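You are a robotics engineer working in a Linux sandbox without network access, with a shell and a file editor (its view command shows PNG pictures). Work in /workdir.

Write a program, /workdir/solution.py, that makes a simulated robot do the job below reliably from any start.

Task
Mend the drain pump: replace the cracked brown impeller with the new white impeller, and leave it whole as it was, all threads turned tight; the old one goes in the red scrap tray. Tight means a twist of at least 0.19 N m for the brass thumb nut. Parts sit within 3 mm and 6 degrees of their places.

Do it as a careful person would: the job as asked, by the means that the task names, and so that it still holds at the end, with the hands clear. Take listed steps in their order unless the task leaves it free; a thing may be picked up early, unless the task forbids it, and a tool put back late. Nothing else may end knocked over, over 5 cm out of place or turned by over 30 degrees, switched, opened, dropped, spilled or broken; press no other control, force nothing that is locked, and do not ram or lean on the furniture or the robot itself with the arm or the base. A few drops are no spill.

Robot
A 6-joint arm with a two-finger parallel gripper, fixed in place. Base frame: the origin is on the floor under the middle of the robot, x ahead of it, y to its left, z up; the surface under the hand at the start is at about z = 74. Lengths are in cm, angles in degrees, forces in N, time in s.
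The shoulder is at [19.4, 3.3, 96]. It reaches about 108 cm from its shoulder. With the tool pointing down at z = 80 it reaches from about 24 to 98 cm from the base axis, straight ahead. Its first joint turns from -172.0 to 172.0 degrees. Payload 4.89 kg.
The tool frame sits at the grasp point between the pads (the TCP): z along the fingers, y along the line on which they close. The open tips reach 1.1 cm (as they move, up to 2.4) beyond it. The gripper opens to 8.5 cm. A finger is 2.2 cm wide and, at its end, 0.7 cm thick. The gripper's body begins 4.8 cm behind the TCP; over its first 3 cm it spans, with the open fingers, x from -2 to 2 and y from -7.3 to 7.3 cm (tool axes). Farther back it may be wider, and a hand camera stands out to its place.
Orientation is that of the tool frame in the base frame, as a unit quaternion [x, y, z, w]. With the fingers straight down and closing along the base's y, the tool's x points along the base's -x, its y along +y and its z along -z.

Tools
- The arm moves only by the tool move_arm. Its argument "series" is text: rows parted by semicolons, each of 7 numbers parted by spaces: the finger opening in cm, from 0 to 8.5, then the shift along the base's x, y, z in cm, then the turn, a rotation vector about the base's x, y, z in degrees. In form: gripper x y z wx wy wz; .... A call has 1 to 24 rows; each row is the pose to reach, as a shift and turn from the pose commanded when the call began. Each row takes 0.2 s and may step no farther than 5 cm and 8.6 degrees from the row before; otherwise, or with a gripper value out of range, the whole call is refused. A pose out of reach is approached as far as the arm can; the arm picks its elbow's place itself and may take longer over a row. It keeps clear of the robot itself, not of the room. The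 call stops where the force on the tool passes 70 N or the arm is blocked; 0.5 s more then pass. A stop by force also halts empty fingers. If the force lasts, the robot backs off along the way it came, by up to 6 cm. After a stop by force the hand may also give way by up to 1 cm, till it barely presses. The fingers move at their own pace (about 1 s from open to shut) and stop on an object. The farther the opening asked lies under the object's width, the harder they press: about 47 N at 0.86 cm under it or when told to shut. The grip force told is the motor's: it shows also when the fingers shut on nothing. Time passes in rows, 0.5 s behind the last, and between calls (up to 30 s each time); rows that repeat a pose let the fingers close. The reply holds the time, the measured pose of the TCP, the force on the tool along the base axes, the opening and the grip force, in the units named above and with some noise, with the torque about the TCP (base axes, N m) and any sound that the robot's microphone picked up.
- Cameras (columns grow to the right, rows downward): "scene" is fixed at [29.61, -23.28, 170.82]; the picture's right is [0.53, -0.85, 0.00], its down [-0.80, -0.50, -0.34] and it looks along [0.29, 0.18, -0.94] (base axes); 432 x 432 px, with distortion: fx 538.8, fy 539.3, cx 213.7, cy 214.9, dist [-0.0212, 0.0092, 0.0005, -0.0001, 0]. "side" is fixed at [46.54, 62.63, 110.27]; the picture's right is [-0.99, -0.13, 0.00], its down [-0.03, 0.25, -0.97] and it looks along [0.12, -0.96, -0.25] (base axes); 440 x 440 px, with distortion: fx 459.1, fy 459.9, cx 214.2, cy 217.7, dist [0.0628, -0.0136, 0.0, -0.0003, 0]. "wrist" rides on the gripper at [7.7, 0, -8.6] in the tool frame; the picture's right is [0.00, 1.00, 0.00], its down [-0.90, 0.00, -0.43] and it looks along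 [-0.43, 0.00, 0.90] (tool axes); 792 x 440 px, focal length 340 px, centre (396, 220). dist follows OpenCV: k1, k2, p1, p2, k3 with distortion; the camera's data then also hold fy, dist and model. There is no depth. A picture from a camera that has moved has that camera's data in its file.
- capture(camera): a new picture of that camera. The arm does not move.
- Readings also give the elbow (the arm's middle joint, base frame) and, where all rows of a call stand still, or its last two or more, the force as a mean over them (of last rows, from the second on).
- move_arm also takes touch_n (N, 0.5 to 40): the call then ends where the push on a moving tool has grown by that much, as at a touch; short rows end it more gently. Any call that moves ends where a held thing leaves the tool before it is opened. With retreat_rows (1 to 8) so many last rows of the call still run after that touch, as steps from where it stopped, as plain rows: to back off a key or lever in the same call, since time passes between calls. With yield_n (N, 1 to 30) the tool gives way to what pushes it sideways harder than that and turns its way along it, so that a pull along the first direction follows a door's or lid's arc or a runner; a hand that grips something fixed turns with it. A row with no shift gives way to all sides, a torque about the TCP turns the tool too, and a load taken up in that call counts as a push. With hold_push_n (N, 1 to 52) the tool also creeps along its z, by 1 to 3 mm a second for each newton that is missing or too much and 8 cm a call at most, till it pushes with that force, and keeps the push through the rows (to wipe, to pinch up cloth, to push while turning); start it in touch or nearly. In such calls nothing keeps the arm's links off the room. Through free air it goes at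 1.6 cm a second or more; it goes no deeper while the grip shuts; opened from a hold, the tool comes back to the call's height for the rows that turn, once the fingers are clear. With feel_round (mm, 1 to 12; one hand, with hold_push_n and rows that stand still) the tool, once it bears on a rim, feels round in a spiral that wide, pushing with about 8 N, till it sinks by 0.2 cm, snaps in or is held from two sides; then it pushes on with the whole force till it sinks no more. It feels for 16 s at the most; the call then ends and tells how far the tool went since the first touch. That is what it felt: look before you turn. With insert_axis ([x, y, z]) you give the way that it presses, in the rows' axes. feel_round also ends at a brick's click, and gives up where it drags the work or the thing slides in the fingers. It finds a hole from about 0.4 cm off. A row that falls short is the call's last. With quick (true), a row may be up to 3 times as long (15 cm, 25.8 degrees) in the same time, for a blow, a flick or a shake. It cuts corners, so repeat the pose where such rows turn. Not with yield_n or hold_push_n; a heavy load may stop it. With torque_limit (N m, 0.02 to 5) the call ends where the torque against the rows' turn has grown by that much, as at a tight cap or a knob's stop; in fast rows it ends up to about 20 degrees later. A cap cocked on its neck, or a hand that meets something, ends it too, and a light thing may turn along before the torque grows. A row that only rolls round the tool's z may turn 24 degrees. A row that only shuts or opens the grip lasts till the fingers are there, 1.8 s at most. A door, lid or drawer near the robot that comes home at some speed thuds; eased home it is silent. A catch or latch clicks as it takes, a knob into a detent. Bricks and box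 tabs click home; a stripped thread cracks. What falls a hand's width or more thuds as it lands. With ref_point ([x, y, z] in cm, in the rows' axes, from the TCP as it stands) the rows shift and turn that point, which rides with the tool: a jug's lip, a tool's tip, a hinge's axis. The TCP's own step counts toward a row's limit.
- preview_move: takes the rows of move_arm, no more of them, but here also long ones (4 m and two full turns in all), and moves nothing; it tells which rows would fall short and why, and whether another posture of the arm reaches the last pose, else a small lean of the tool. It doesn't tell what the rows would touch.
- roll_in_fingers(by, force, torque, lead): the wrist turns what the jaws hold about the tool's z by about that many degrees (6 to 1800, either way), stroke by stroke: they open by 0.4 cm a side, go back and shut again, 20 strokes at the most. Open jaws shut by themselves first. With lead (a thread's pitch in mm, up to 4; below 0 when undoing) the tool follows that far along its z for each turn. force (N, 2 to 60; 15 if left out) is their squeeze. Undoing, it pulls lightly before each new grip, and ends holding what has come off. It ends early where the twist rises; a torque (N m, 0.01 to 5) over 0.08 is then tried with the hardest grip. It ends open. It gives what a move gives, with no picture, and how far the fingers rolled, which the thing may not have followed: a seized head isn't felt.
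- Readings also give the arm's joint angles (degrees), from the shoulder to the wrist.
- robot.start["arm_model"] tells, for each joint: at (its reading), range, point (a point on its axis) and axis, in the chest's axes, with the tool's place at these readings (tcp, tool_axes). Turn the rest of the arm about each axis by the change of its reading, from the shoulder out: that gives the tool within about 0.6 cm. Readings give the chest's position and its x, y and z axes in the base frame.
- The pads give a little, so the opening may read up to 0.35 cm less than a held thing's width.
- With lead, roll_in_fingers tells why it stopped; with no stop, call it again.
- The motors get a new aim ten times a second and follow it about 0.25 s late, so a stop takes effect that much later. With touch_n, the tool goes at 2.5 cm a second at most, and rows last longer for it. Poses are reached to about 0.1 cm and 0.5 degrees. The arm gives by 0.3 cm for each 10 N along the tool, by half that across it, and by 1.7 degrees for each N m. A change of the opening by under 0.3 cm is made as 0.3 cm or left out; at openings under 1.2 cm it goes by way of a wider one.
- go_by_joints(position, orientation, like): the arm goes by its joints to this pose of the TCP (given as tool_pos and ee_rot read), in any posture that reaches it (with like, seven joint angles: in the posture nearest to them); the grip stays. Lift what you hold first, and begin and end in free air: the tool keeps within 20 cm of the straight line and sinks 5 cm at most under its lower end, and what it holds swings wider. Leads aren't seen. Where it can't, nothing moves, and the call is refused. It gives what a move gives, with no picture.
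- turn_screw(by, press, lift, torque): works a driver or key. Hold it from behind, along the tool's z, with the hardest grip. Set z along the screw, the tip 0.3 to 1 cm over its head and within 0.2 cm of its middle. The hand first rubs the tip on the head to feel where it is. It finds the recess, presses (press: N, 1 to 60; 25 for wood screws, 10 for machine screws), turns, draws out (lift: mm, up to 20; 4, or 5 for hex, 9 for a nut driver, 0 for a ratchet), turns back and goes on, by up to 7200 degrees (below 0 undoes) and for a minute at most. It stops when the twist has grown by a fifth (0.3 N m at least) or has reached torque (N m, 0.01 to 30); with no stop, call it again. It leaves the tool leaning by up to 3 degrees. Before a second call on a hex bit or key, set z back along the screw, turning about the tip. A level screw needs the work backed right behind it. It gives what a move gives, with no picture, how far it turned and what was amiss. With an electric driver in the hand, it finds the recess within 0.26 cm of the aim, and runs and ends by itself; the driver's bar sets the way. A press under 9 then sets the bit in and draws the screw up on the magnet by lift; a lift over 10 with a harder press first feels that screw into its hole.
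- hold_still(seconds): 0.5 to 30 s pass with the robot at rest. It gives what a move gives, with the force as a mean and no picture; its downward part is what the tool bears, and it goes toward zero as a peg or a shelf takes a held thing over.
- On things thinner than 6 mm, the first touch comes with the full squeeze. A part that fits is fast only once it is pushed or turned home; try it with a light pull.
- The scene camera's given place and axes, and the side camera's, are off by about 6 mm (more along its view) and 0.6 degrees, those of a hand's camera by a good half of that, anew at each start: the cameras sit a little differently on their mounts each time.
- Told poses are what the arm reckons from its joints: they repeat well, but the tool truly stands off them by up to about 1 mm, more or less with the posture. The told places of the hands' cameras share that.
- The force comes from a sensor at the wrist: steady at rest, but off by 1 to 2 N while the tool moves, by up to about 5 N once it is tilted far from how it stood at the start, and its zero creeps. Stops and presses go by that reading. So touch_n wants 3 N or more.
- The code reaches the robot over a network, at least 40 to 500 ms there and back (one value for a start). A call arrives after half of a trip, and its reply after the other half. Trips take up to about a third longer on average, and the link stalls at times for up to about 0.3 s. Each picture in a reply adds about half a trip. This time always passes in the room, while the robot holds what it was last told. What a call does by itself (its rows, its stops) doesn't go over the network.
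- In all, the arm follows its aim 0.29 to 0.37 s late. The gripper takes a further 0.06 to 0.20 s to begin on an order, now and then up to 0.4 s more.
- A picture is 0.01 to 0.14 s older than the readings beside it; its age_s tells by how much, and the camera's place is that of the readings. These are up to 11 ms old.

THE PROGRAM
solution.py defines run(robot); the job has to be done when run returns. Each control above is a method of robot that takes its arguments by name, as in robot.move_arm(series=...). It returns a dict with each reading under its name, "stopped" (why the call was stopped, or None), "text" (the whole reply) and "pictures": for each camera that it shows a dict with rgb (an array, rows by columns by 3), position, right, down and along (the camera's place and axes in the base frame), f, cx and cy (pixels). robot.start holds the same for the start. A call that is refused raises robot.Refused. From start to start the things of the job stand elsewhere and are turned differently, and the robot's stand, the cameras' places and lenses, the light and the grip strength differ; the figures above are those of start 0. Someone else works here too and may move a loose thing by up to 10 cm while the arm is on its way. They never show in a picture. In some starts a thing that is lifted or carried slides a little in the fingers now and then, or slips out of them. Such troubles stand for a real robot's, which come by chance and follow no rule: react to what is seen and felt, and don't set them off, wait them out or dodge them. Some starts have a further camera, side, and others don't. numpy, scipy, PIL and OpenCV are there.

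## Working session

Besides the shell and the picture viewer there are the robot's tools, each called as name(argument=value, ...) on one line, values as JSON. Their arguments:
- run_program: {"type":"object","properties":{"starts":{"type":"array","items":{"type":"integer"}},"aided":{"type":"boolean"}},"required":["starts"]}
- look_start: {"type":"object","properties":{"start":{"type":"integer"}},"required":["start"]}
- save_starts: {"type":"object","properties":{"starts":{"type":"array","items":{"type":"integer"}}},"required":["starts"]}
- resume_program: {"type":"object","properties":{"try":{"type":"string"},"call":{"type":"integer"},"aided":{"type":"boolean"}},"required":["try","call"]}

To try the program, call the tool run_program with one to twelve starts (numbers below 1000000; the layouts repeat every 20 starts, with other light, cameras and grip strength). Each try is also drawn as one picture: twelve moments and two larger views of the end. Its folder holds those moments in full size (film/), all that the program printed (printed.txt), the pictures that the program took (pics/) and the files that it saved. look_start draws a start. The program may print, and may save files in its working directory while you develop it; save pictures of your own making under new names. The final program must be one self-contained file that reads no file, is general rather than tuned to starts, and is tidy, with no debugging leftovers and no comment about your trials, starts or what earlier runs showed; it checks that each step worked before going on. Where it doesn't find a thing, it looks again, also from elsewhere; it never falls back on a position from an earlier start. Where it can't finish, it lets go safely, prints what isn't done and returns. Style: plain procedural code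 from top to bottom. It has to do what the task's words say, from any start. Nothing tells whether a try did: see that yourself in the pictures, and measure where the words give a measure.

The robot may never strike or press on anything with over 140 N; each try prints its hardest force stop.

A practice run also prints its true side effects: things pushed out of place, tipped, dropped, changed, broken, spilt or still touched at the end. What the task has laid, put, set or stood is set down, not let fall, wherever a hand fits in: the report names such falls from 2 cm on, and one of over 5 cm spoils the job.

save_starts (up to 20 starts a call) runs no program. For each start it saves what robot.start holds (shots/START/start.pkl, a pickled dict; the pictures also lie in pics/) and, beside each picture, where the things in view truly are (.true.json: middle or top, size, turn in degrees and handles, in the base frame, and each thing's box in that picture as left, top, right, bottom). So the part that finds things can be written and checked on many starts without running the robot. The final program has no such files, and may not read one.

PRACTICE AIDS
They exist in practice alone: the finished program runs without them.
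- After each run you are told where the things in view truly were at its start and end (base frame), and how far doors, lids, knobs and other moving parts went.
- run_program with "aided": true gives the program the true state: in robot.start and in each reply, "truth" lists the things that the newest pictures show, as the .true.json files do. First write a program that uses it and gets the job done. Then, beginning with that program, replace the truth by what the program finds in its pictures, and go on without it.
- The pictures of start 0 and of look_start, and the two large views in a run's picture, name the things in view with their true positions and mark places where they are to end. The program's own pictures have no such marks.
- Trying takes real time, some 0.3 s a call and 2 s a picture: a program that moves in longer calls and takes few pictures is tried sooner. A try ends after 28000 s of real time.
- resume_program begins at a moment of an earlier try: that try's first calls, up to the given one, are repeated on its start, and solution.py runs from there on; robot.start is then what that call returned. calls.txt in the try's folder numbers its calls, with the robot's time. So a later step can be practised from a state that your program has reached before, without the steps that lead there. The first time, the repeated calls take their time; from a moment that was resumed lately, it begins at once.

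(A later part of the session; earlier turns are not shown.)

```bash
cd /workdir/dev && wc -l p*.py && cat p1_model.py p2_vision.py
```

```text
  132 p1_model.py
  338 p2_vision.py
  194 p3_move.py
  626 p4_job.py
   52 p5_debug.py
   24 p6_mischief.py
 1366 total
"""Replace the impeller of the drain pump. Lengths are in cm, angles in degrees.

A pose is a pair (place of the middle of a part's underside, 3 x 3 rotation).
A heading is the level direction that points from the wrist camera to the fingers.
"""
from contextlib import suppress
from itertools import permutations, product

import cv2
import numpy as np
from scipy.ndimage import gaussian_filter
from scipy.optimize import least_squares
from scipy.spatial import KDTree
from scipy.spatial.transform import Rotation as Rot

# ---------------------------------------------------------------- shapes

UP = np.array([0.0, 0.0, 1.0])
DECK = 6.0  # the pump's deck over the table; the next four count from the deck
BORE_FLOOR, EAR_TOP, NUT_TOP, SPOUT_TOP = -3.2, 4.0, 5.6, 6.8
STUDS = np.array([[0, 5.11, 0], [-4.63, -2.155, 0], [4.63, -2.155, 0]])
STUD_TOP, TRAY_FLOOR, TRAY_RIM = 5.0, 0.4, 3.5
PITCH = 0.1  # of the nuts' thread
LOOSE, SHUT = 3.5, 1.6  # the fingers' openings round a nut on its stud
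TIGHT = 0.33  # N m, as the wrist feels it: well over what is asked, for the thread's friction
BASE = np.array([6.0, 0.0])  # the axis of the arm's first joint
REACH = 88.5  # of the wrist, from that axis
BENCH = (0, -17)  # beside the pump: where there is most room to turn things over
HIGH = 31.0  # over the table: the TCP's height for looking around, above all that stands there


def ring(radius, z, count, at=(0, 0), facing=0, half=180, sign=0):
    """Points of a round edge. Rows hold place, outward normal, tangent and
    contrast (1: brighter outside, -1: darker outside, 0: either)."""
    a = np.radians(facing + half * ((2 * np.arange(count) + 1) / count - 1))
    c, s, one = np.cos(a), np.sin(a), np.ones(count)
    return np.column_stack([at[0] + radius * c, at[1] + radius * s, z * one,
                            c, s, 0 * one, -s, c, 0 * one, sign * one])


def rod(start, end, radius, colour):
    """A solid cylinder, with points on both of its rims."""
    start, end = np.array(start, float), np.array(end, float)
    length = np.linalg.norm(end - start)
    axis = (end - start) / length
    rim = Rot.align_vectors([axis], [UP])[0].apply(ring(radius, 0, 20)[:, :3])
    return dict(start=start, axis=axis, length=length, radius=radius, colour=colour,
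                rims=np.vstack([start + rim, end + rim]))


def post(low, high, radius, colour, at=(0, 0)):
    return rod([at[0], at[1], low], [at[0], at[1], high], radius, colour)


def impeller(colour):
    return dict(
        colour=colour, height=6.1, radius=2.0, round=True, fit=0.5,
        solids=[post(0, 3.3, 0.9, 'dark'), post(3.3, 3.55, 2.0, colour),
                post(3.55, 5.0, 1.7, colour), post(5.0, 6.1, 0.6, colour)],
        edges=np.vstack([ring(2.03, 3.42, 80), ring(0.48, 6.08, 24), ring(0.92, 0, 60, sign=1)]),
        rests=[(72, 0)], sway=3, waist=(3.5, 4.0), width=1.2, open=3.0, bite=1.2, grip=7.52)


# fit: the share of its edges that shows at least; rests: (tilt, roll) in which it may lie;
# sway: the tilt from which it rights itself; waist: (height, width) by which it is taken when
# it lies; width, open, grip: the usual hold from above, with the TCP's height over its
# underside; bite: how far under its width the fingers are told to shut.
NUT = dict(
    colour='brass', height=1.6, radius=1.3, round=True, fit=0.7,
    solids=[post(0, 1.6, 1.23, 'brass')], edges=ring(0.31, 1.6, 40, sign=1),
    rests=[(90, 0)], sway=25, waist=(0.8, 2.5), width=2.5, open=4.5, bite=0.9, grip=2.65)
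STRAINER = dict(
    colour='blue', height=3.4, radius=2.65, round=True, fit=0.6,
    solids=[post(0, 3.4, 2.6, 'blue')],
    edges=np.vstack([ring(2.63, 3.45, 80), ring(2.33, 3.45, 80), ring(2.61, 0, 80)]),
    rests=[(90, 0)], sway=20, waist=(1.7, 5.2), width=5.2, open=6.8, bite=0.2, grip=3.9)
HOUSING = dict(
    colour='white', height=SPOUT_TOP, radius=7.0, round=False, fit=0.5,
    solids=[post(0, EAR_TOP, 3.45, 'white'), post(EAR_TOP, SPOUT_TOP, 1.45, 'white'),
            rod([0, -3, 2], [0, -7.3, 2], 1.1, 'white')]
    + [post(3.4, EAR_TOP, 1.1, 'white', stud * share) for stud in STUDS for share in (0.75, 1)],
    edges=np.vstack([ring(1.175, SPOUT_TOP, 40, sign=1), ring(3.5, EAR_TOP, 50)]
                    + [ring(0.37, EAR_TOP, 24, stud, sign=1) for stud in STUDS]
                    + [ring(1.11, EAR_TOP, 24, stud, facing, 70)
                       for stud, facing in zip(STUDS, (90, 205, -25))]),
    rests=[(tilt, roll) for tilt in (84, 130) for roll in (-32, 90, 212)],
    sway=10, waist=(5.6, 3.0), width=3.0, open=5.0, bite=1.5, grip=6.8)
CLOSED_PUMP = dict(
    solids=HOUSING['solids'] + [post(3.3, NUT_TOP, 1.4, 'brass', stud) for stud in STUDS],
    edges=np.vstack([ring(1.175, 6.82, 40, sign=1), ring(1.45, 6.73, 40),
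                     ring(6.37, -0.05, 120, sign=1)]
                    + [ring(0.305, NUT_TOP, 24, stud, sign=1) for stud in STUDS]))

S = {}  # what is known at present


def wrap(angle):
    return (angle + 180) % 360 - 180


def turned(yaw, tilt=0, roll=0):
    return Rot.from_euler('ZYZ', [yaw, tilt, roll], degrees=True).as_matrix()


def direction(vector):
    return np.degrees(np.arctan2(vector[1], vector[0]))


def tilt_of(pose):
    return np.degrees(np.arccos(np.clip(pose[1][2, 2], -1, 1)))


def placed(points, pose):
    return np.asarray(points, float) @ pose[1].T + pose[0]


def apart(a, b):
    return float(np.hypot(a[0] - b[0], a[1] - b[1]))


def middle_of(part, pose):
    return placed(part['height'] / 2 * UP, pose)


def resting(part, level, x, y, yaw, tilt=0, roll=0):
    """The pose of a part that rests on a level with its middle over x, y."""
    axes = turned(yaw, tilt, roll)
    lowest = min((solid['rims'] @ axes[2]).min() for solid in part['solids'])
    middle = axes[:, 2] * part['height'] / 2
    return np.array([x - middle[0], y - middle[1], level - lowest]), axes


# ---------------------------------------------------------------- seeing

def eye(view, mount=None):
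    """Axes and place of a view's camera, corrected for how it sits on its mount."""
    mount = S['mount'] if mount is None else mount
    twist = cv2.Rodrigues(np.radians(mount[3:]))[0]
    return twist @ view['axes'], view['place'] + mount[:3] @ view['axes']


def project(view, points, mount=None):
    axes, place = eye(view, mount)
    q = (np.asarray(points, float) - place) @ axes.T
    return q[..., :2] / np.maximum(q[..., 2:], 0.5) * view['f'] + view['centre']


def on_level(view, pixels, z):
    axes, place = eye(view)
    flat = (np.asarray(pixels, float) - view['centre']) / view['f']
    rays = flat @ axes[:2] + axes[2]
    return place + rays * (z - place[2]) / np.minimum(rays[..., 2:], -0.05)


def sample(image, pixels):
    pixels = pixels.astype(np.float32)
    return cv2.remap(image, pixels[..., 0], pixels[..., 1], cv2.INTER_LINEAR)


def outlines(mask):
    return cv2.findContours(mask.astype(np.uint8), cv2.RETR_EXTERNAL, cv2.CHAIN_APPROX_NONE)[0]


def fill_hull(image, pixels, value):
    hull = cv2.convexHull(np.round(np.clip(pixels, -3000, 3000) * 16).astype(np.int32))
    cv2.fillConvexPoly(image, hull, value, cv2.LINE_8, 4)


def filled(mask):
    """The mask with each of its patches made convex."""
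    out = np.zeros(mask.shape, np.uint8)
    for outline in outlines(cv2.morphologyEx(mask.astype(np.uint8), cv2.MORPH_CLOSE, None)):
        fill_hull(out, outline, 1)
    return out


def colours(rgb):
    """Masks of the colours that matter, judged against the table around each pixel."""
    logs = np.log(cv2.GaussianBlur(rgb, (0, 0), 0.9) + 4)
    tone = np.dstack([logs[..., 1], logs[..., 0] - logs[..., 1], logs[..., 2] - logs[..., 1]])
    coarse = tone[4::8, 4::8]
    beige = (coarse[..., 0] > 4.2) & (coarse[..., 1] < 0.3) & (abs(coarse[..., 2] + 0.3) < 0.25)
    usual = np.median(coarse[beige] if beige.any() else coarse.reshape(-1, 3), axis=0)
    table = np.zeros_like(coarse) + usual
    for _ in range(3):
        like = (beige & (abs(coarse - table)[..., 1:].max(axis=2) < 0.05)).astype(np.float32)
        weight = cv2.GaussianBlur(like, (0, 0), 6)[..., None]
        table = (cv2.GaussianBlur(coarse * like[..., None], (0, 0), 6) + 0.01 * usual) / (weight + 0.01)
    light, red, blue = cv2.split(tone - cv2.resize(table, tone.shape[1::-1]))
    cool = blue - 0.6 * red
    brass = (blue < -0.3) & (blue < -2.0 * red)
    grey = (cool > 0.08) & (cool < 0.5)
    return dict(brass=filled(brass), blue=filled(cool > 0.55), white=grey & (light > -0.6),
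                dark=light < np.where(grey, -0.4, -0.9), red=(red > 0.55) & (blue > -0.25),
                brown=(red > 0.15) & (red < 0.55) & (blue < -0.06) & ~brass,
                table=(cool < 0.08) & (cool > -0.16) & (light > -0.9))


def finger_reach(gap):
    """How far the finger tips stand out beyond the TCP."""
    return 2.37 - 1.27 * (gap / 8.5) ** 2.6


def make_view(picture, reading=None):
    """A picture made ready for measuring; with a reading, the fingers are masked out."""
    rgb = picture['rgb'].astype(np.float32)
    view = dict(axes=np.array([picture['right'], picture['down'], picture['along']]),
                place=np.array(picture['position']), f=picture['f'],
                centre=np.array([picture['cx'], picture['cy']]),
                smooth=cv2.GaussianBlur(rgb, (0, 0), 0.6), clear=np.ones(rgb.shape[:2], np.uint8))
    if reading:
        half, tip = reading['finger_gap'] / 2, finger_reach(reading['finger_gap'])
        tool = np.array(reading['tool_pos']), Rot.from_quat(reading['ee_rot']).as_matrix()
        finger = np.array([[x * wide, y, z] for x in (-1, 1) for wide, y, z in (
            (1.15, half, tip), (1.15, half + 0.9, tip), (1.2, half, -6), (1.5, half + 3.2, -4.5))])
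        for side in (1, -1):
            fill_hull(view['clear'], project(view, placed(finger * [1, side, 1], tool)), 0)
    for name, mask in colours(rgb).items():
        view[name] = mask.astype(np.float32) * view['clear']
    return view


def overlap(view, part, pose):
    """How well the part's silhouette covers its colour in the picture, from 0 to 1.
    On the table, a silhouette counts for less without table around it."""
    place = eye(view)[1]
    rims = placed([solid['rims'] for solid in part['solids']], pose)
    pixels = project(view, rims)
    band = int(min(view['f'] / np.linalg.norm(pose[0] - place), 30)) + 1
    low = np.floor(pixels.min(axis=(0, 1))).astype(int) - band
    high = np.ceil(pixels.max(axis=(0, 1))).astype(int) + band
    size = np.array(view['clear'].shape[::-1])
    if (low < -2 * band).any() or (high > size + 2 * band).any():
        return 0.0
    low, high = np.maximum(low, 0), np.minimum(high, size)
    crop = np.s_[low[1]:high[1], low[0]:high[0]]
    labels = np.zeros((high - low)[::-1], np.uint8)
    names = sorted({solid['colour'] for solid in part['solids']})
    for k in np.argsort(-np.linalg.norm(rims.mean(axis=1) - place, axis=1)):
        fill_hull(labels, pixels[k] - low, 1 + names.index(part['solids'][k]['colour']))
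    inside = labels > 0
    around = (cv2.dilate(labels, np.ones((2 * band + 1,) * 2, np.uint8)) > 0) & ~inside
    matched = sum(view[name][crop][labels == k + 1].sum() for k, name in enumerate(names))
    area = inside.sum() - 0.6 * (view['clear'][crop][inside] == 0).sum()
    on_table = rims[..., 2].min() < S['table'] + 0.2
    spill = sum(view[name][crop][around].sum() for name in (names if on_table else [part['colour']]))
    ground = sum(view[name][crop][around].sum() for name in ('table', 'red'))
    ground /= view['clear'][crop][around].sum() + 1
    return float(matched / (area + spill + 1) * (min(1, 0.4 + ground) if on_table else 1))


def climb(score, start, steps, halvings):
    """Pattern search for the highest score; entries with a step of zero stay."""
    best, steps = np.array(start, float), np.array(steps, float)
    top = score(best)
    for _ in range(halvings):
        for _ in range(8):
            before = top
            for move in np.vstack([np.diag(steps), -np.diag(steps)]):
                if move.any() and (value := score(best + move)) > top:
                    best, top = best + move, value
            if top == before:
                break
        steps /= 2
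    return top, best


def match(view, part, spot):
    """The overlap and the pose on the table near a spot that explains the picture best."""
    level = S['table']

    def score(x):
        return overlap(view, part, resting(part, level, *x))

    def best_of(starts, keep, steps):
        starts = sorted(starts, key=score, reverse=True)[:keep]
        return max((climb(score, start, steps, 4) for start in starts), key=lambda fit: fit[0])

    x, y = spot[:2]
    yaws = [0] if part['round'] else range(0, 360, 15)
    top, best = best_of([(x, y, yaw, 0, 0) for yaw in yaws], 3,
                        [0.6, 0.6, 0 if part['round'] else 8, 0, 0])
    pose = resting(part, level, *best)
    if top > 0.7:
        fitted, share = fit_edges(view, part, pose)
        if share > part['fit']:
            return top, fitted
    if top > 0.3:
        other, lying = best_of([(x, y, yaw, *rest) for yaw in range(0, 360, 30)
                                for rest in part['rests']], 4, [0.6, 0.6, 15, 0, 0])
        if other > top:
            return other, resting(part, level, *lying)
    return top, pose


def match_on_pump(views, part, taken):
    """The overlap and the pose, however high or tilted, in which the part shows on top of the pump."""
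    ticks = np.arange(-9, 9.1, 0.5)
    cells = S['pump'][0] + np.stack(np.meshgrid(ticks, ticks, ticks[:25] + 9), axis=-1)
    votes = np.prod([sample(view[part['colour']], project(view, cells).reshape(len(ticks), -1, 2))
                     for view in views], axis=0).reshape(cells.shape[:3])
    for place in taken:
        votes[np.linalg.norm((cells - place)[..., :2], axis=-1) < 1.8] = 0
    lump = cells.reshape(-1, 3)[gaussian_filter(votes, min(part['radius'], 3), mode='constant').argmax()]
    pivot = np.mean([solid['rims'] for solid in part['solids'] if solid['colour'] == part['colour']], axis=(0, 1))

    def pose_of(x):
        axes = cv2.Rodrigues(np.radians(x[3:]))[0]
        return lump + x[:3] - axes @ pivot, axes

    def score(x):
        return np.mean([overlap(view, part, pose_of(x)) for view in views])

    starts = [np.r_[0, 0, 0, Rot.from_matrix(turned(yaw, tilt, roll - yaw)).as_rotvec(degrees=True)]
              for yaw in range(0, 360, 45) for tilt in (15, 55, 90, 130)
              for roll in ([0] if part['round'] else range(0, 360, 30))]
    top, best = max((climb(score, start, [0.6, 0.6, 1.2, 16, 16, 16], 4)
                     for start in sorted(starts, key=score, reverse=True)[:6]), key=lambda fit: fit[0])
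    return top, pose_of(best)


def spots_of(view, part, middle):
    """Places on the table around a middle where a patch of the part's colour and size shows."""
    ticks = np.arange(-36, 36.1, 0.25)
    x, y = np.meshgrid(middle[0] + ticks, middle[1] + ticks)
    grid = np.dstack([x, y, np.full_like(x, S['table'] + 0.55 * part['height'])])
    flat = sample(view[part['colour']], project(view, grid))
    size = 4 * min(part['radius'], 4.5)
    lump = cv2.GaussianBlur(flat, (0, 0), 0.55 * size) - cv2.GaussianBlur(flat, (0, 0), 1.4 * size)
    peaks = (lump > 0.22) & (lump == cv2.dilate(lump, np.ones((11, 11), np.uint8)))
    return grid[peaks][np.argsort(-lump[peaks])][:8]


def edge_hits(view, part, pose, reach):
    """The picture's edges within reach (pixels) of the part's visible edge points.
    Returns these points, where they were found, the normals and how many were sought."""
    edges = part['edges']
    rays = (eye(view)[1] - pose[0]) @ pose[1] - edges[:, :3]
    rays /= np.linalg.norm(rays, axis=1, keepdims=True)
    probes = edges[:, :3] + np.linspace(0.15, 8, 60)[:, None, None] * rays
    seen = np.ones(len(edges), bool)
    for solid in part['solids']:
        along = (probes - solid['start']) @ solid['axis']
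        across = ((probes - solid['start']) ** 2).sum(axis=2) - along ** 2
        seen &= ~((along > 0.03) & (along < solid['length'] - 0.03)
                  & (across < (solid['radius'] - 0.03) ** 2)).any(axis=0)
    pixels = project(view, placed(edges[:, :3], pose))
    seen &= sample(cv2.erode(view['clear'], np.ones((5, 5), np.uint8)), pixels[None])[0] > 0
    edges, pixels = edges[seen], pixels[seen]
    if not len(edges):
        return edges[:, :3], pixels, pixels, 1
    outward, tangent = (project(view, placed(edges[:, :3] + 0.01 * edges[:, k:k + 3], pose)) - pixels
                        for k in (3, 6))
    normals = tangent[:, ::-1] * [1, -1] / np.linalg.norm(tangent, axis=1, keepdims=True)
    normals *= np.sign((outward * normals).sum(axis=1, keepdims=True))
    steps = np.arange(-reach - 0.75, reach + 0.8, 0.25)
    profile = sample(view['smooth'], pixels[:, None] + steps[:, None] * normals[:, None])
    change, steps = profile[:, 6:] - profile[:, :-6], steps[3:-3]
    light = change.mean(axis=2)
    strength = np.hypot(np.where(light * edges[:, 9:] < 0, 0, light),
                        np.linalg.norm(change - light[..., None], axis=2))
    peak = (strength * (1 - 0.4 * (steps / reach) ** 2)).argmax(axis=1)
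    top = strength[np.arange(len(peak)), peak]
    weights = np.maximum(strength - 0.7 * top[:, None], 0) * (abs(steps - steps[peak, None]) < 1.3)
    found = pixels + (weights @ steps / (weights.sum(axis=1) + 1e-9))[:, None] * normals
    good = (top > 5) & (peak > 0) & (peak < len(steps) - 1)
    return edges[good, :3], found[good], normals[good], len(edges)


def fit_edges(view, part, pose, tilt=0.0, rise=0.0):
    """Refine a nearly upright pose; tilt and rise tell how far these may be off, too.
    Also returns the share of the part's edges that fit."""
    slack = np.array([1, 1, rise, tilt, tilt, 0 if part['round'] else 10])
    pivot = pose[1][:, 2] * part['height'] / 2

    def moved(x):
        twist = cv2.Rodrigues(np.radians(x[3:] * slack[3:]))[0]
        return pose[0] + x[:3] * slack[:3] + pivot - twist @ pivot, twist @ pose[1]

    def misses(x):
        return ((project(view, placed(points, moved(x))) - found) * normals).sum(axis=1)

    x = np.zeros(6)
    for reach in (4, 3, 2, 1.5):
        points, found, normals, sought = edge_hits(view, part, moved(x), reach)
        if len(points) < 12:
            return pose, 0.0
        x = least_squares(lambda x: np.r_[misses(x), 0.5 * x], x, loss='cauchy', f_scale=reach / 4).x
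    return moved(x), float((abs(misses(x)) < 0.7).sum() / sought)


def spokes_on_top(view, pose):
    """True if the standing strainer's spokes show at its upper end, as they should."""
    def spokes(z):
        circles = placed([ring(radius, z, 96)[:, :3] for radius in (1.0, 1.4, 1.8, 2.1)], pose)
        shades = sample(view['smooth'], project(view, circles)) @ [-1, 0, 1]
        return abs(np.fft.rfft(shades.mean(axis=0))[12])

    return spokes(STRAINER['height']) >= spokes(0)


def tray_middle(view):
    """The middle of the red tray's floor, or None unless the whole tray shows."""
    for outline in sorted(outlines(view['red']), key=cv2.contourArea, reverse=True)[:4]:
        rim = on_level(view, outline[:, 0], S['table'] + TRAY_RIM - 1)[:, :2]
        middle, sides, _ = cv2.minAreaRect(rim.astype(np.float32))
        if 9 < min(sides) < 12.5 and 12 < max(sides) < 16:
            return np.array([*middle, S['table'] + TRAY_FLOOR])
    return None


def brass_patches(view):
    """Pixel middles of the brass patches that are about as large as a nut on the pump."""
    patches = []
    for outline in outlines(view['brass']):
        if len(outline) > 12:
            flat = on_level(view, outline[:, 0], S['table'] + DECK + EAR_TOP)[:, :2]
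            if 2.5 < cv2.contourArea(flat.astype(np.float32)) < 13:
                moments = cv2.moments(outline)
                patches.append(np.array([moments['m10'], moments['m01']]) / moments['m00'])
    return np.array(patches).reshape(-1, 2)


def pump_guesses(view):
    """Pump poses that put the studs on three brass patches, best first."""
    nuts = on_level(view, brass_patches(view), S['table'] + DECK + EAR_TOP + 0.8) @ [1, 1j, 0]
    studs = STUDS @ [1, 1j, 0]
    shape = studs - studs.mean()
    guesses = []
    for three in map(np.array, permutations(nuts, 3)):
        similar = np.vdot(shape, three - three.mean()) / np.vdot(shape, shape)
        miss = abs(three - three.mean() - similar * shape).max() + 2 * abs(abs(similar) - 1)
        if miss < 0.8:
            middle = three.mean() - similar * studs.mean()
            guesses.append((miss, [middle.real, middle.imag, np.angle(similar, deg=True)]))
    return [guess for _, guess in sorted(guesses)]


def calibrate(views, guess):
    """Fit the wrist camera's mount and the pump's pose to several views of the closed pump.
    Returns the share of the pump's edges that fit."""
    def pump(x):
        return np.array([x[6], x[7], S['table'] + DECK]), turned(x[8])

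    def misses(x):
        return np.concatenate([((project(view, placed(points, pump(x)), x[:6]) - found) * normals).sum(axis=1)
                               for view, points, found, normals, _ in hits])

    def solve(x, scale):
        return least_squares(lambda x: np.r_[misses(x), 0.3 * x[:6]], x, loss='cauchy', f_scale=scale).x

    x = np.r_[S['mount'], guess]
    hits = []
    for view in views:
        patches = brass_patches(view)
        for nut in STUDS + (EAR_TOP + 0.8) * UP:
            gaps = np.linalg.norm(patches - project(view, placed(nut, pump(x))), axis=1)
            if (gaps < 50).any():
                hits.append((view, [nut, nut], patches[gaps.argmin()], np.eye(2), 2))
    if len(hits) < 2 * len(views):
        return 0.0
    x = solve(solve(x, 20), 2)
    for reach in (3, 2, 1.5, 1.5):
        S['mount'] = x[:6]
        hits = [(view, *edge_hits(view, CLOSED_PUMP, pump(x), reach)) for view in views]
        x = solve(x, 0.4)
    S['mount'], S['pump'] = x[:6], pump(x)
    return float((abs(misses(x)) < 0.7).sum() / sum(hit[-1] for hit in hits))
```

```bash
cd /workdir/dev && cat p3_move.py
```

```text
# ---------------------------------------------------------------- moving

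def here():
    return np.array(S['now']['tool_pos'], float)


def wrist_angle():
    return S['now']['joint angles'][-1]


def aim(heading, lean=0):
    """The tool's orientation; with a lean its fingers point along the heading."""
    return Rot.from_euler('ZY', [heading, 180 - lean], degrees=True)


def bearing(place):
    """The heading at a place for which the last joint is in the middle of its range."""
    return direction(place[:2] - BASE) - np.degrees(np.arcsin(13.3 / max(apart(place, BASE), 15)))


def heading_now():
    about = S['now']['joint angles'][0] - wrist_angle()
    closing = Rot.from_quat(S['now']['ee_rot']).apply([0, 1, 0])
    return about + wrap(direction(closing) - 90 - about)


def lean_now():
    fingers = Rot.from_quat(S['now']['ee_rot']).apply(UP) @ turned(heading_now())
    return np.degrees(np.arctan2(fingers[0], -fingers[2]))


def send(rows, **options):
    """Run rows of move_arm. True if the call was stopped."""
    series = '; '.join(' '.join(f'{value:.3f}' for value in row) for row in rows)
    S['now'] = S['robot'].move_arm(series=series, **options)
    S['opening'] = rows[-1][0]
    return bool(S['now']['stopped'])


def grip(opening):
    send([[opening, 0, 0, 0, 0, 0, 0]])


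def wait(seconds):
    send([[S['opening'], 0, 0, 0, 0, 0, 0]] * round(seconds / 0.2))


def spin(angle, rise=0.0, opening=None, pace=23.5, **options):
    """Turn the upright tool about its axis, anticlockwise, after setting the fingers."""
    rows = [] if opening in (None, S['opening']) else [[opening, 0, 0, 0, 0, 0, 0]]
    count = int(np.clip(np.ceil(abs(angle) / pace), 1, 23))
    rows += [[S['opening'] if opening is None else opening, 0, 0, rise * share, 0, 0, angle * share]
             for share in np.arange(1, count + 1) / count]
    return send(rows, **options)


def go(target, heading=None, lean=None, opening=None, step=4.0, **options):
    """Move the TCP to a target, curving round the robot. True if the move was stopped."""
    target = np.array(target, float)
    opening = S['opening'] if opening is None else opening
    lean = lean_now() if lean is None else lean
    lean = 0 if abs(lean) < 3 else lean
    heading = heading_now() if heading is None else heading
    heading = bearing(target) + np.clip(wrap(heading - bearing(target)), -172, 172)
    turn = heading - heading_now()
    if abs(turn) > 56 + 2 * np.linalg.norm(target - here()) and abs(lean) + abs(lean_now()) < 1:
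        if spin(np.clip(turn, wrist_angle() - 170, wrist_angle() + 170)):
            return True
    first, last = (np.array([apart(place, BASE), direction(place[:2] - BASE), place[2], angle])
                   for place, angle in ((here(), heading_now()), (target, heading)))
    stance = Rot.from_euler('z', -first[3], degrees=True) * Rot.from_quat(S['now']['ee_rot'])
    tipping = (aim(0, lean) * stance.inv()).as_rotvec(degrees=True)
    change = last - first
    length = np.linalg.norm([change[0], np.radians(change[1]) * max(first[0], last[0]), change[2]])
    count = int(np.ceil(max(length / step, np.hypot(np.linalg.norm(tipping), change[3]) / 8, 1)))

    def waypoint(k):
        radius, around, z, angle = first + change * k / count
        return (np.r_[BASE, z] + radius * turned(around)[:, 0], Rot.from_euler('z', angle, degrees=True)
                * Rot.from_rotvec(tipping * k / count, degrees=True) * stance)

    for begin in range(0, count, 24):
        origin, attitude = waypoint(begin)
        poses = [waypoint(k + 1) for k in range(begin, min(count, begin + 24))]
        if send([[opening, *(place - origin), *(axes * attitude.inv()).as_rotvec(degrees=True)]
                 for place, axes in poses], **options):
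            return True
    return False


def settle(target, heading):
    """Bring the upright tool exactly to a pose close by."""
    for _ in range(6):
        miss = target - here()
        askew = (aim(heading) * Rot.from_quat(S['now']['ee_rot']).inv()).magnitude()
        if np.linalg.norm(miss * [1, 1, 0.4]) < 0.045 and np.degrees(askew) < 0.3:
            return
        go(here() + miss * np.where(abs(miss) > 0.12, 1, 0.5), heading, 0)


def rise_to(z, step=4.0):
    return here()[2] < z - 0.3 and go([*here()[:2], z], step=step)


def travel(target, heading, lean=0, opening=None, over=15.0):
    """Go up, across at a height over the table that clears the pump, and down to a target."""
    z = max(S['table'] + over + finger_reach(S['opening']), target[2])
    if apart(here(), target) < 1 and abs(wrap(heading - heading_now())) + abs(lean - lean_now()) < 5:
        z = max(here()[2], target[2])
    return (rise_to(z, 2.5) or go([*target[:2], z], heading, lean, opening)
            or z > target[2] + 0.1 and go(target, heading, lean, step=0.5, touch_n=20))


def feel_down(depth, force=4):
    """Lower the tool slowly until it touches. True if it was stopped within the depth."""
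    return go(here() - depth * UP, step=0.2, touch_n=force)


def look():
    return make_view(S['robot'].capture(camera='wrist')['pictures']['wrist'], S['now'])


def within(place, radius):
    """The place, or the nearest one that the arm reaches with ease up to that radius."""
    out = np.array(place[:2]) - BASE
    return BASE + out * np.clip(np.linalg.norm(out), 32, radius) / np.linalg.norm(out)


def look_over(place, swing=0):
    """A view from high above a place."""
    target = np.r_[within(place, 77), S['table'] + HIGH]
    if travel(target, direction(place[:2] - BASE) + swing, opening=None if S['held'] else 8.5):
        wait(1)
    return look()


# ---------------------------------------------------------------- room to work

def beside_pump(x, y, z=0.0):
    return placed([x, y, z], S['pump'])


def usual_heading():
    """The heading that keeps the camera on the pump's outlet side."""
    return direction(S['pump'][1][:, 1])


def map_table(views):
    """Points on top of all that isn't seen to be bare table."""
    x, y = np.meshgrid(np.arange(-50, 51), np.arange(-40, 36))
    cells = placed(np.dstack([x, y, np.full(x.shape, -DECK)]), S['pump'])
    heights = np.where(np.hypot(x, y) < 12, DECK - 0.6, HIGH - 4)
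    for view in views:
        pixels = project(view, cells)
        heights[(sample(view['red'] + view['brown'], pixels) > 0.99) & (heights > 0)] = TRAY_RIM
        heights[sample(view['table'], pixels) > 0.99] = 0
    heights[np.hypot(x, y) < 7] = DECK - 0.6
    studs = placed(STUDS + STUD_TOP * UP, S['pump'])
    S['fixed'] = np.vstack([studs, (cells + heights[..., None] * UP)[heights > 0]])


def obstacles(thing):
    """Points on top of everything but this thing."""
    return np.vstack([S['fixed']] + [placed(solid['rims'][::2], other['pose'])
                                     for other in S['things'] if other is not thing and other['pose']
                                     for solid in other['part']['solids']])


def awkwardness(tcp, heading, lean, opening, around):
    """A cost for a pose of the hand that is close to the points around, or hard to reach."""
    half, tip = opening / 2, finger_reach(opening)
    hand = [[x, side * y, z] for side in (-1, 1) for x in (-1.2, 1.2)
            for y, z in ((half + 0.8, tip), (half + 2, -1.5), (half + 3.2, -4.5))]
    hand += [[x, y, -7] for x in (6, 10) for y in (-2.5, 2.5)]
    hand = np.vstack([hand] + [ring(4 - z / 20, z, 6)[:, :3] for z in (-8, -14, -20, -26)])
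    hand = placed(hand, (tcp, aim(heading, lean).as_matrix()))
    gaps = np.hypot(hand[:, None, 0] - around[:, 0], hand[:, None, 1] - around[:, 1])
    gaps[around[:, 2] < hand[:, 2:] - 0.7] = np.inf
    wrist = tcp - 25 * aim(heading, lean).apply(UP)
    hard = not 28 < apart(wrist, BASE) < REACH or abs(wrap(heading - bearing(tcp))) > 160
    return float((np.maximum(3 - gaps.min(axis=1), 0) ** 2).sum() + 1000 * hard)


def free_spot(thing, wish):
    """The place for a thing on the bare table that is nearest to a wish beside the pump."""
    x, y = np.meshgrid(np.arange(-34, 35), np.arange(-24, 9))
    spots = placed(np.dstack([x, y, np.full(x.shape, -DECK)]), S['pump']).reshape(-1, 3)
    room = KDTree(obstacles(thing)[:, :2]).query(spots[:, :2])[0]
    radii = np.linalg.norm(spots[:, :2] - BASE, axis=1)
    cost = (np.linalg.norm(spots - beside_pump(*wish, -DECK), axis=1)
            + 20 * np.maximum(thing['part']['radius'] + 4.5 - room, 0) + 1000 * (abs(radii - 58) > 22))
    return spots[cost.argmin()]
```

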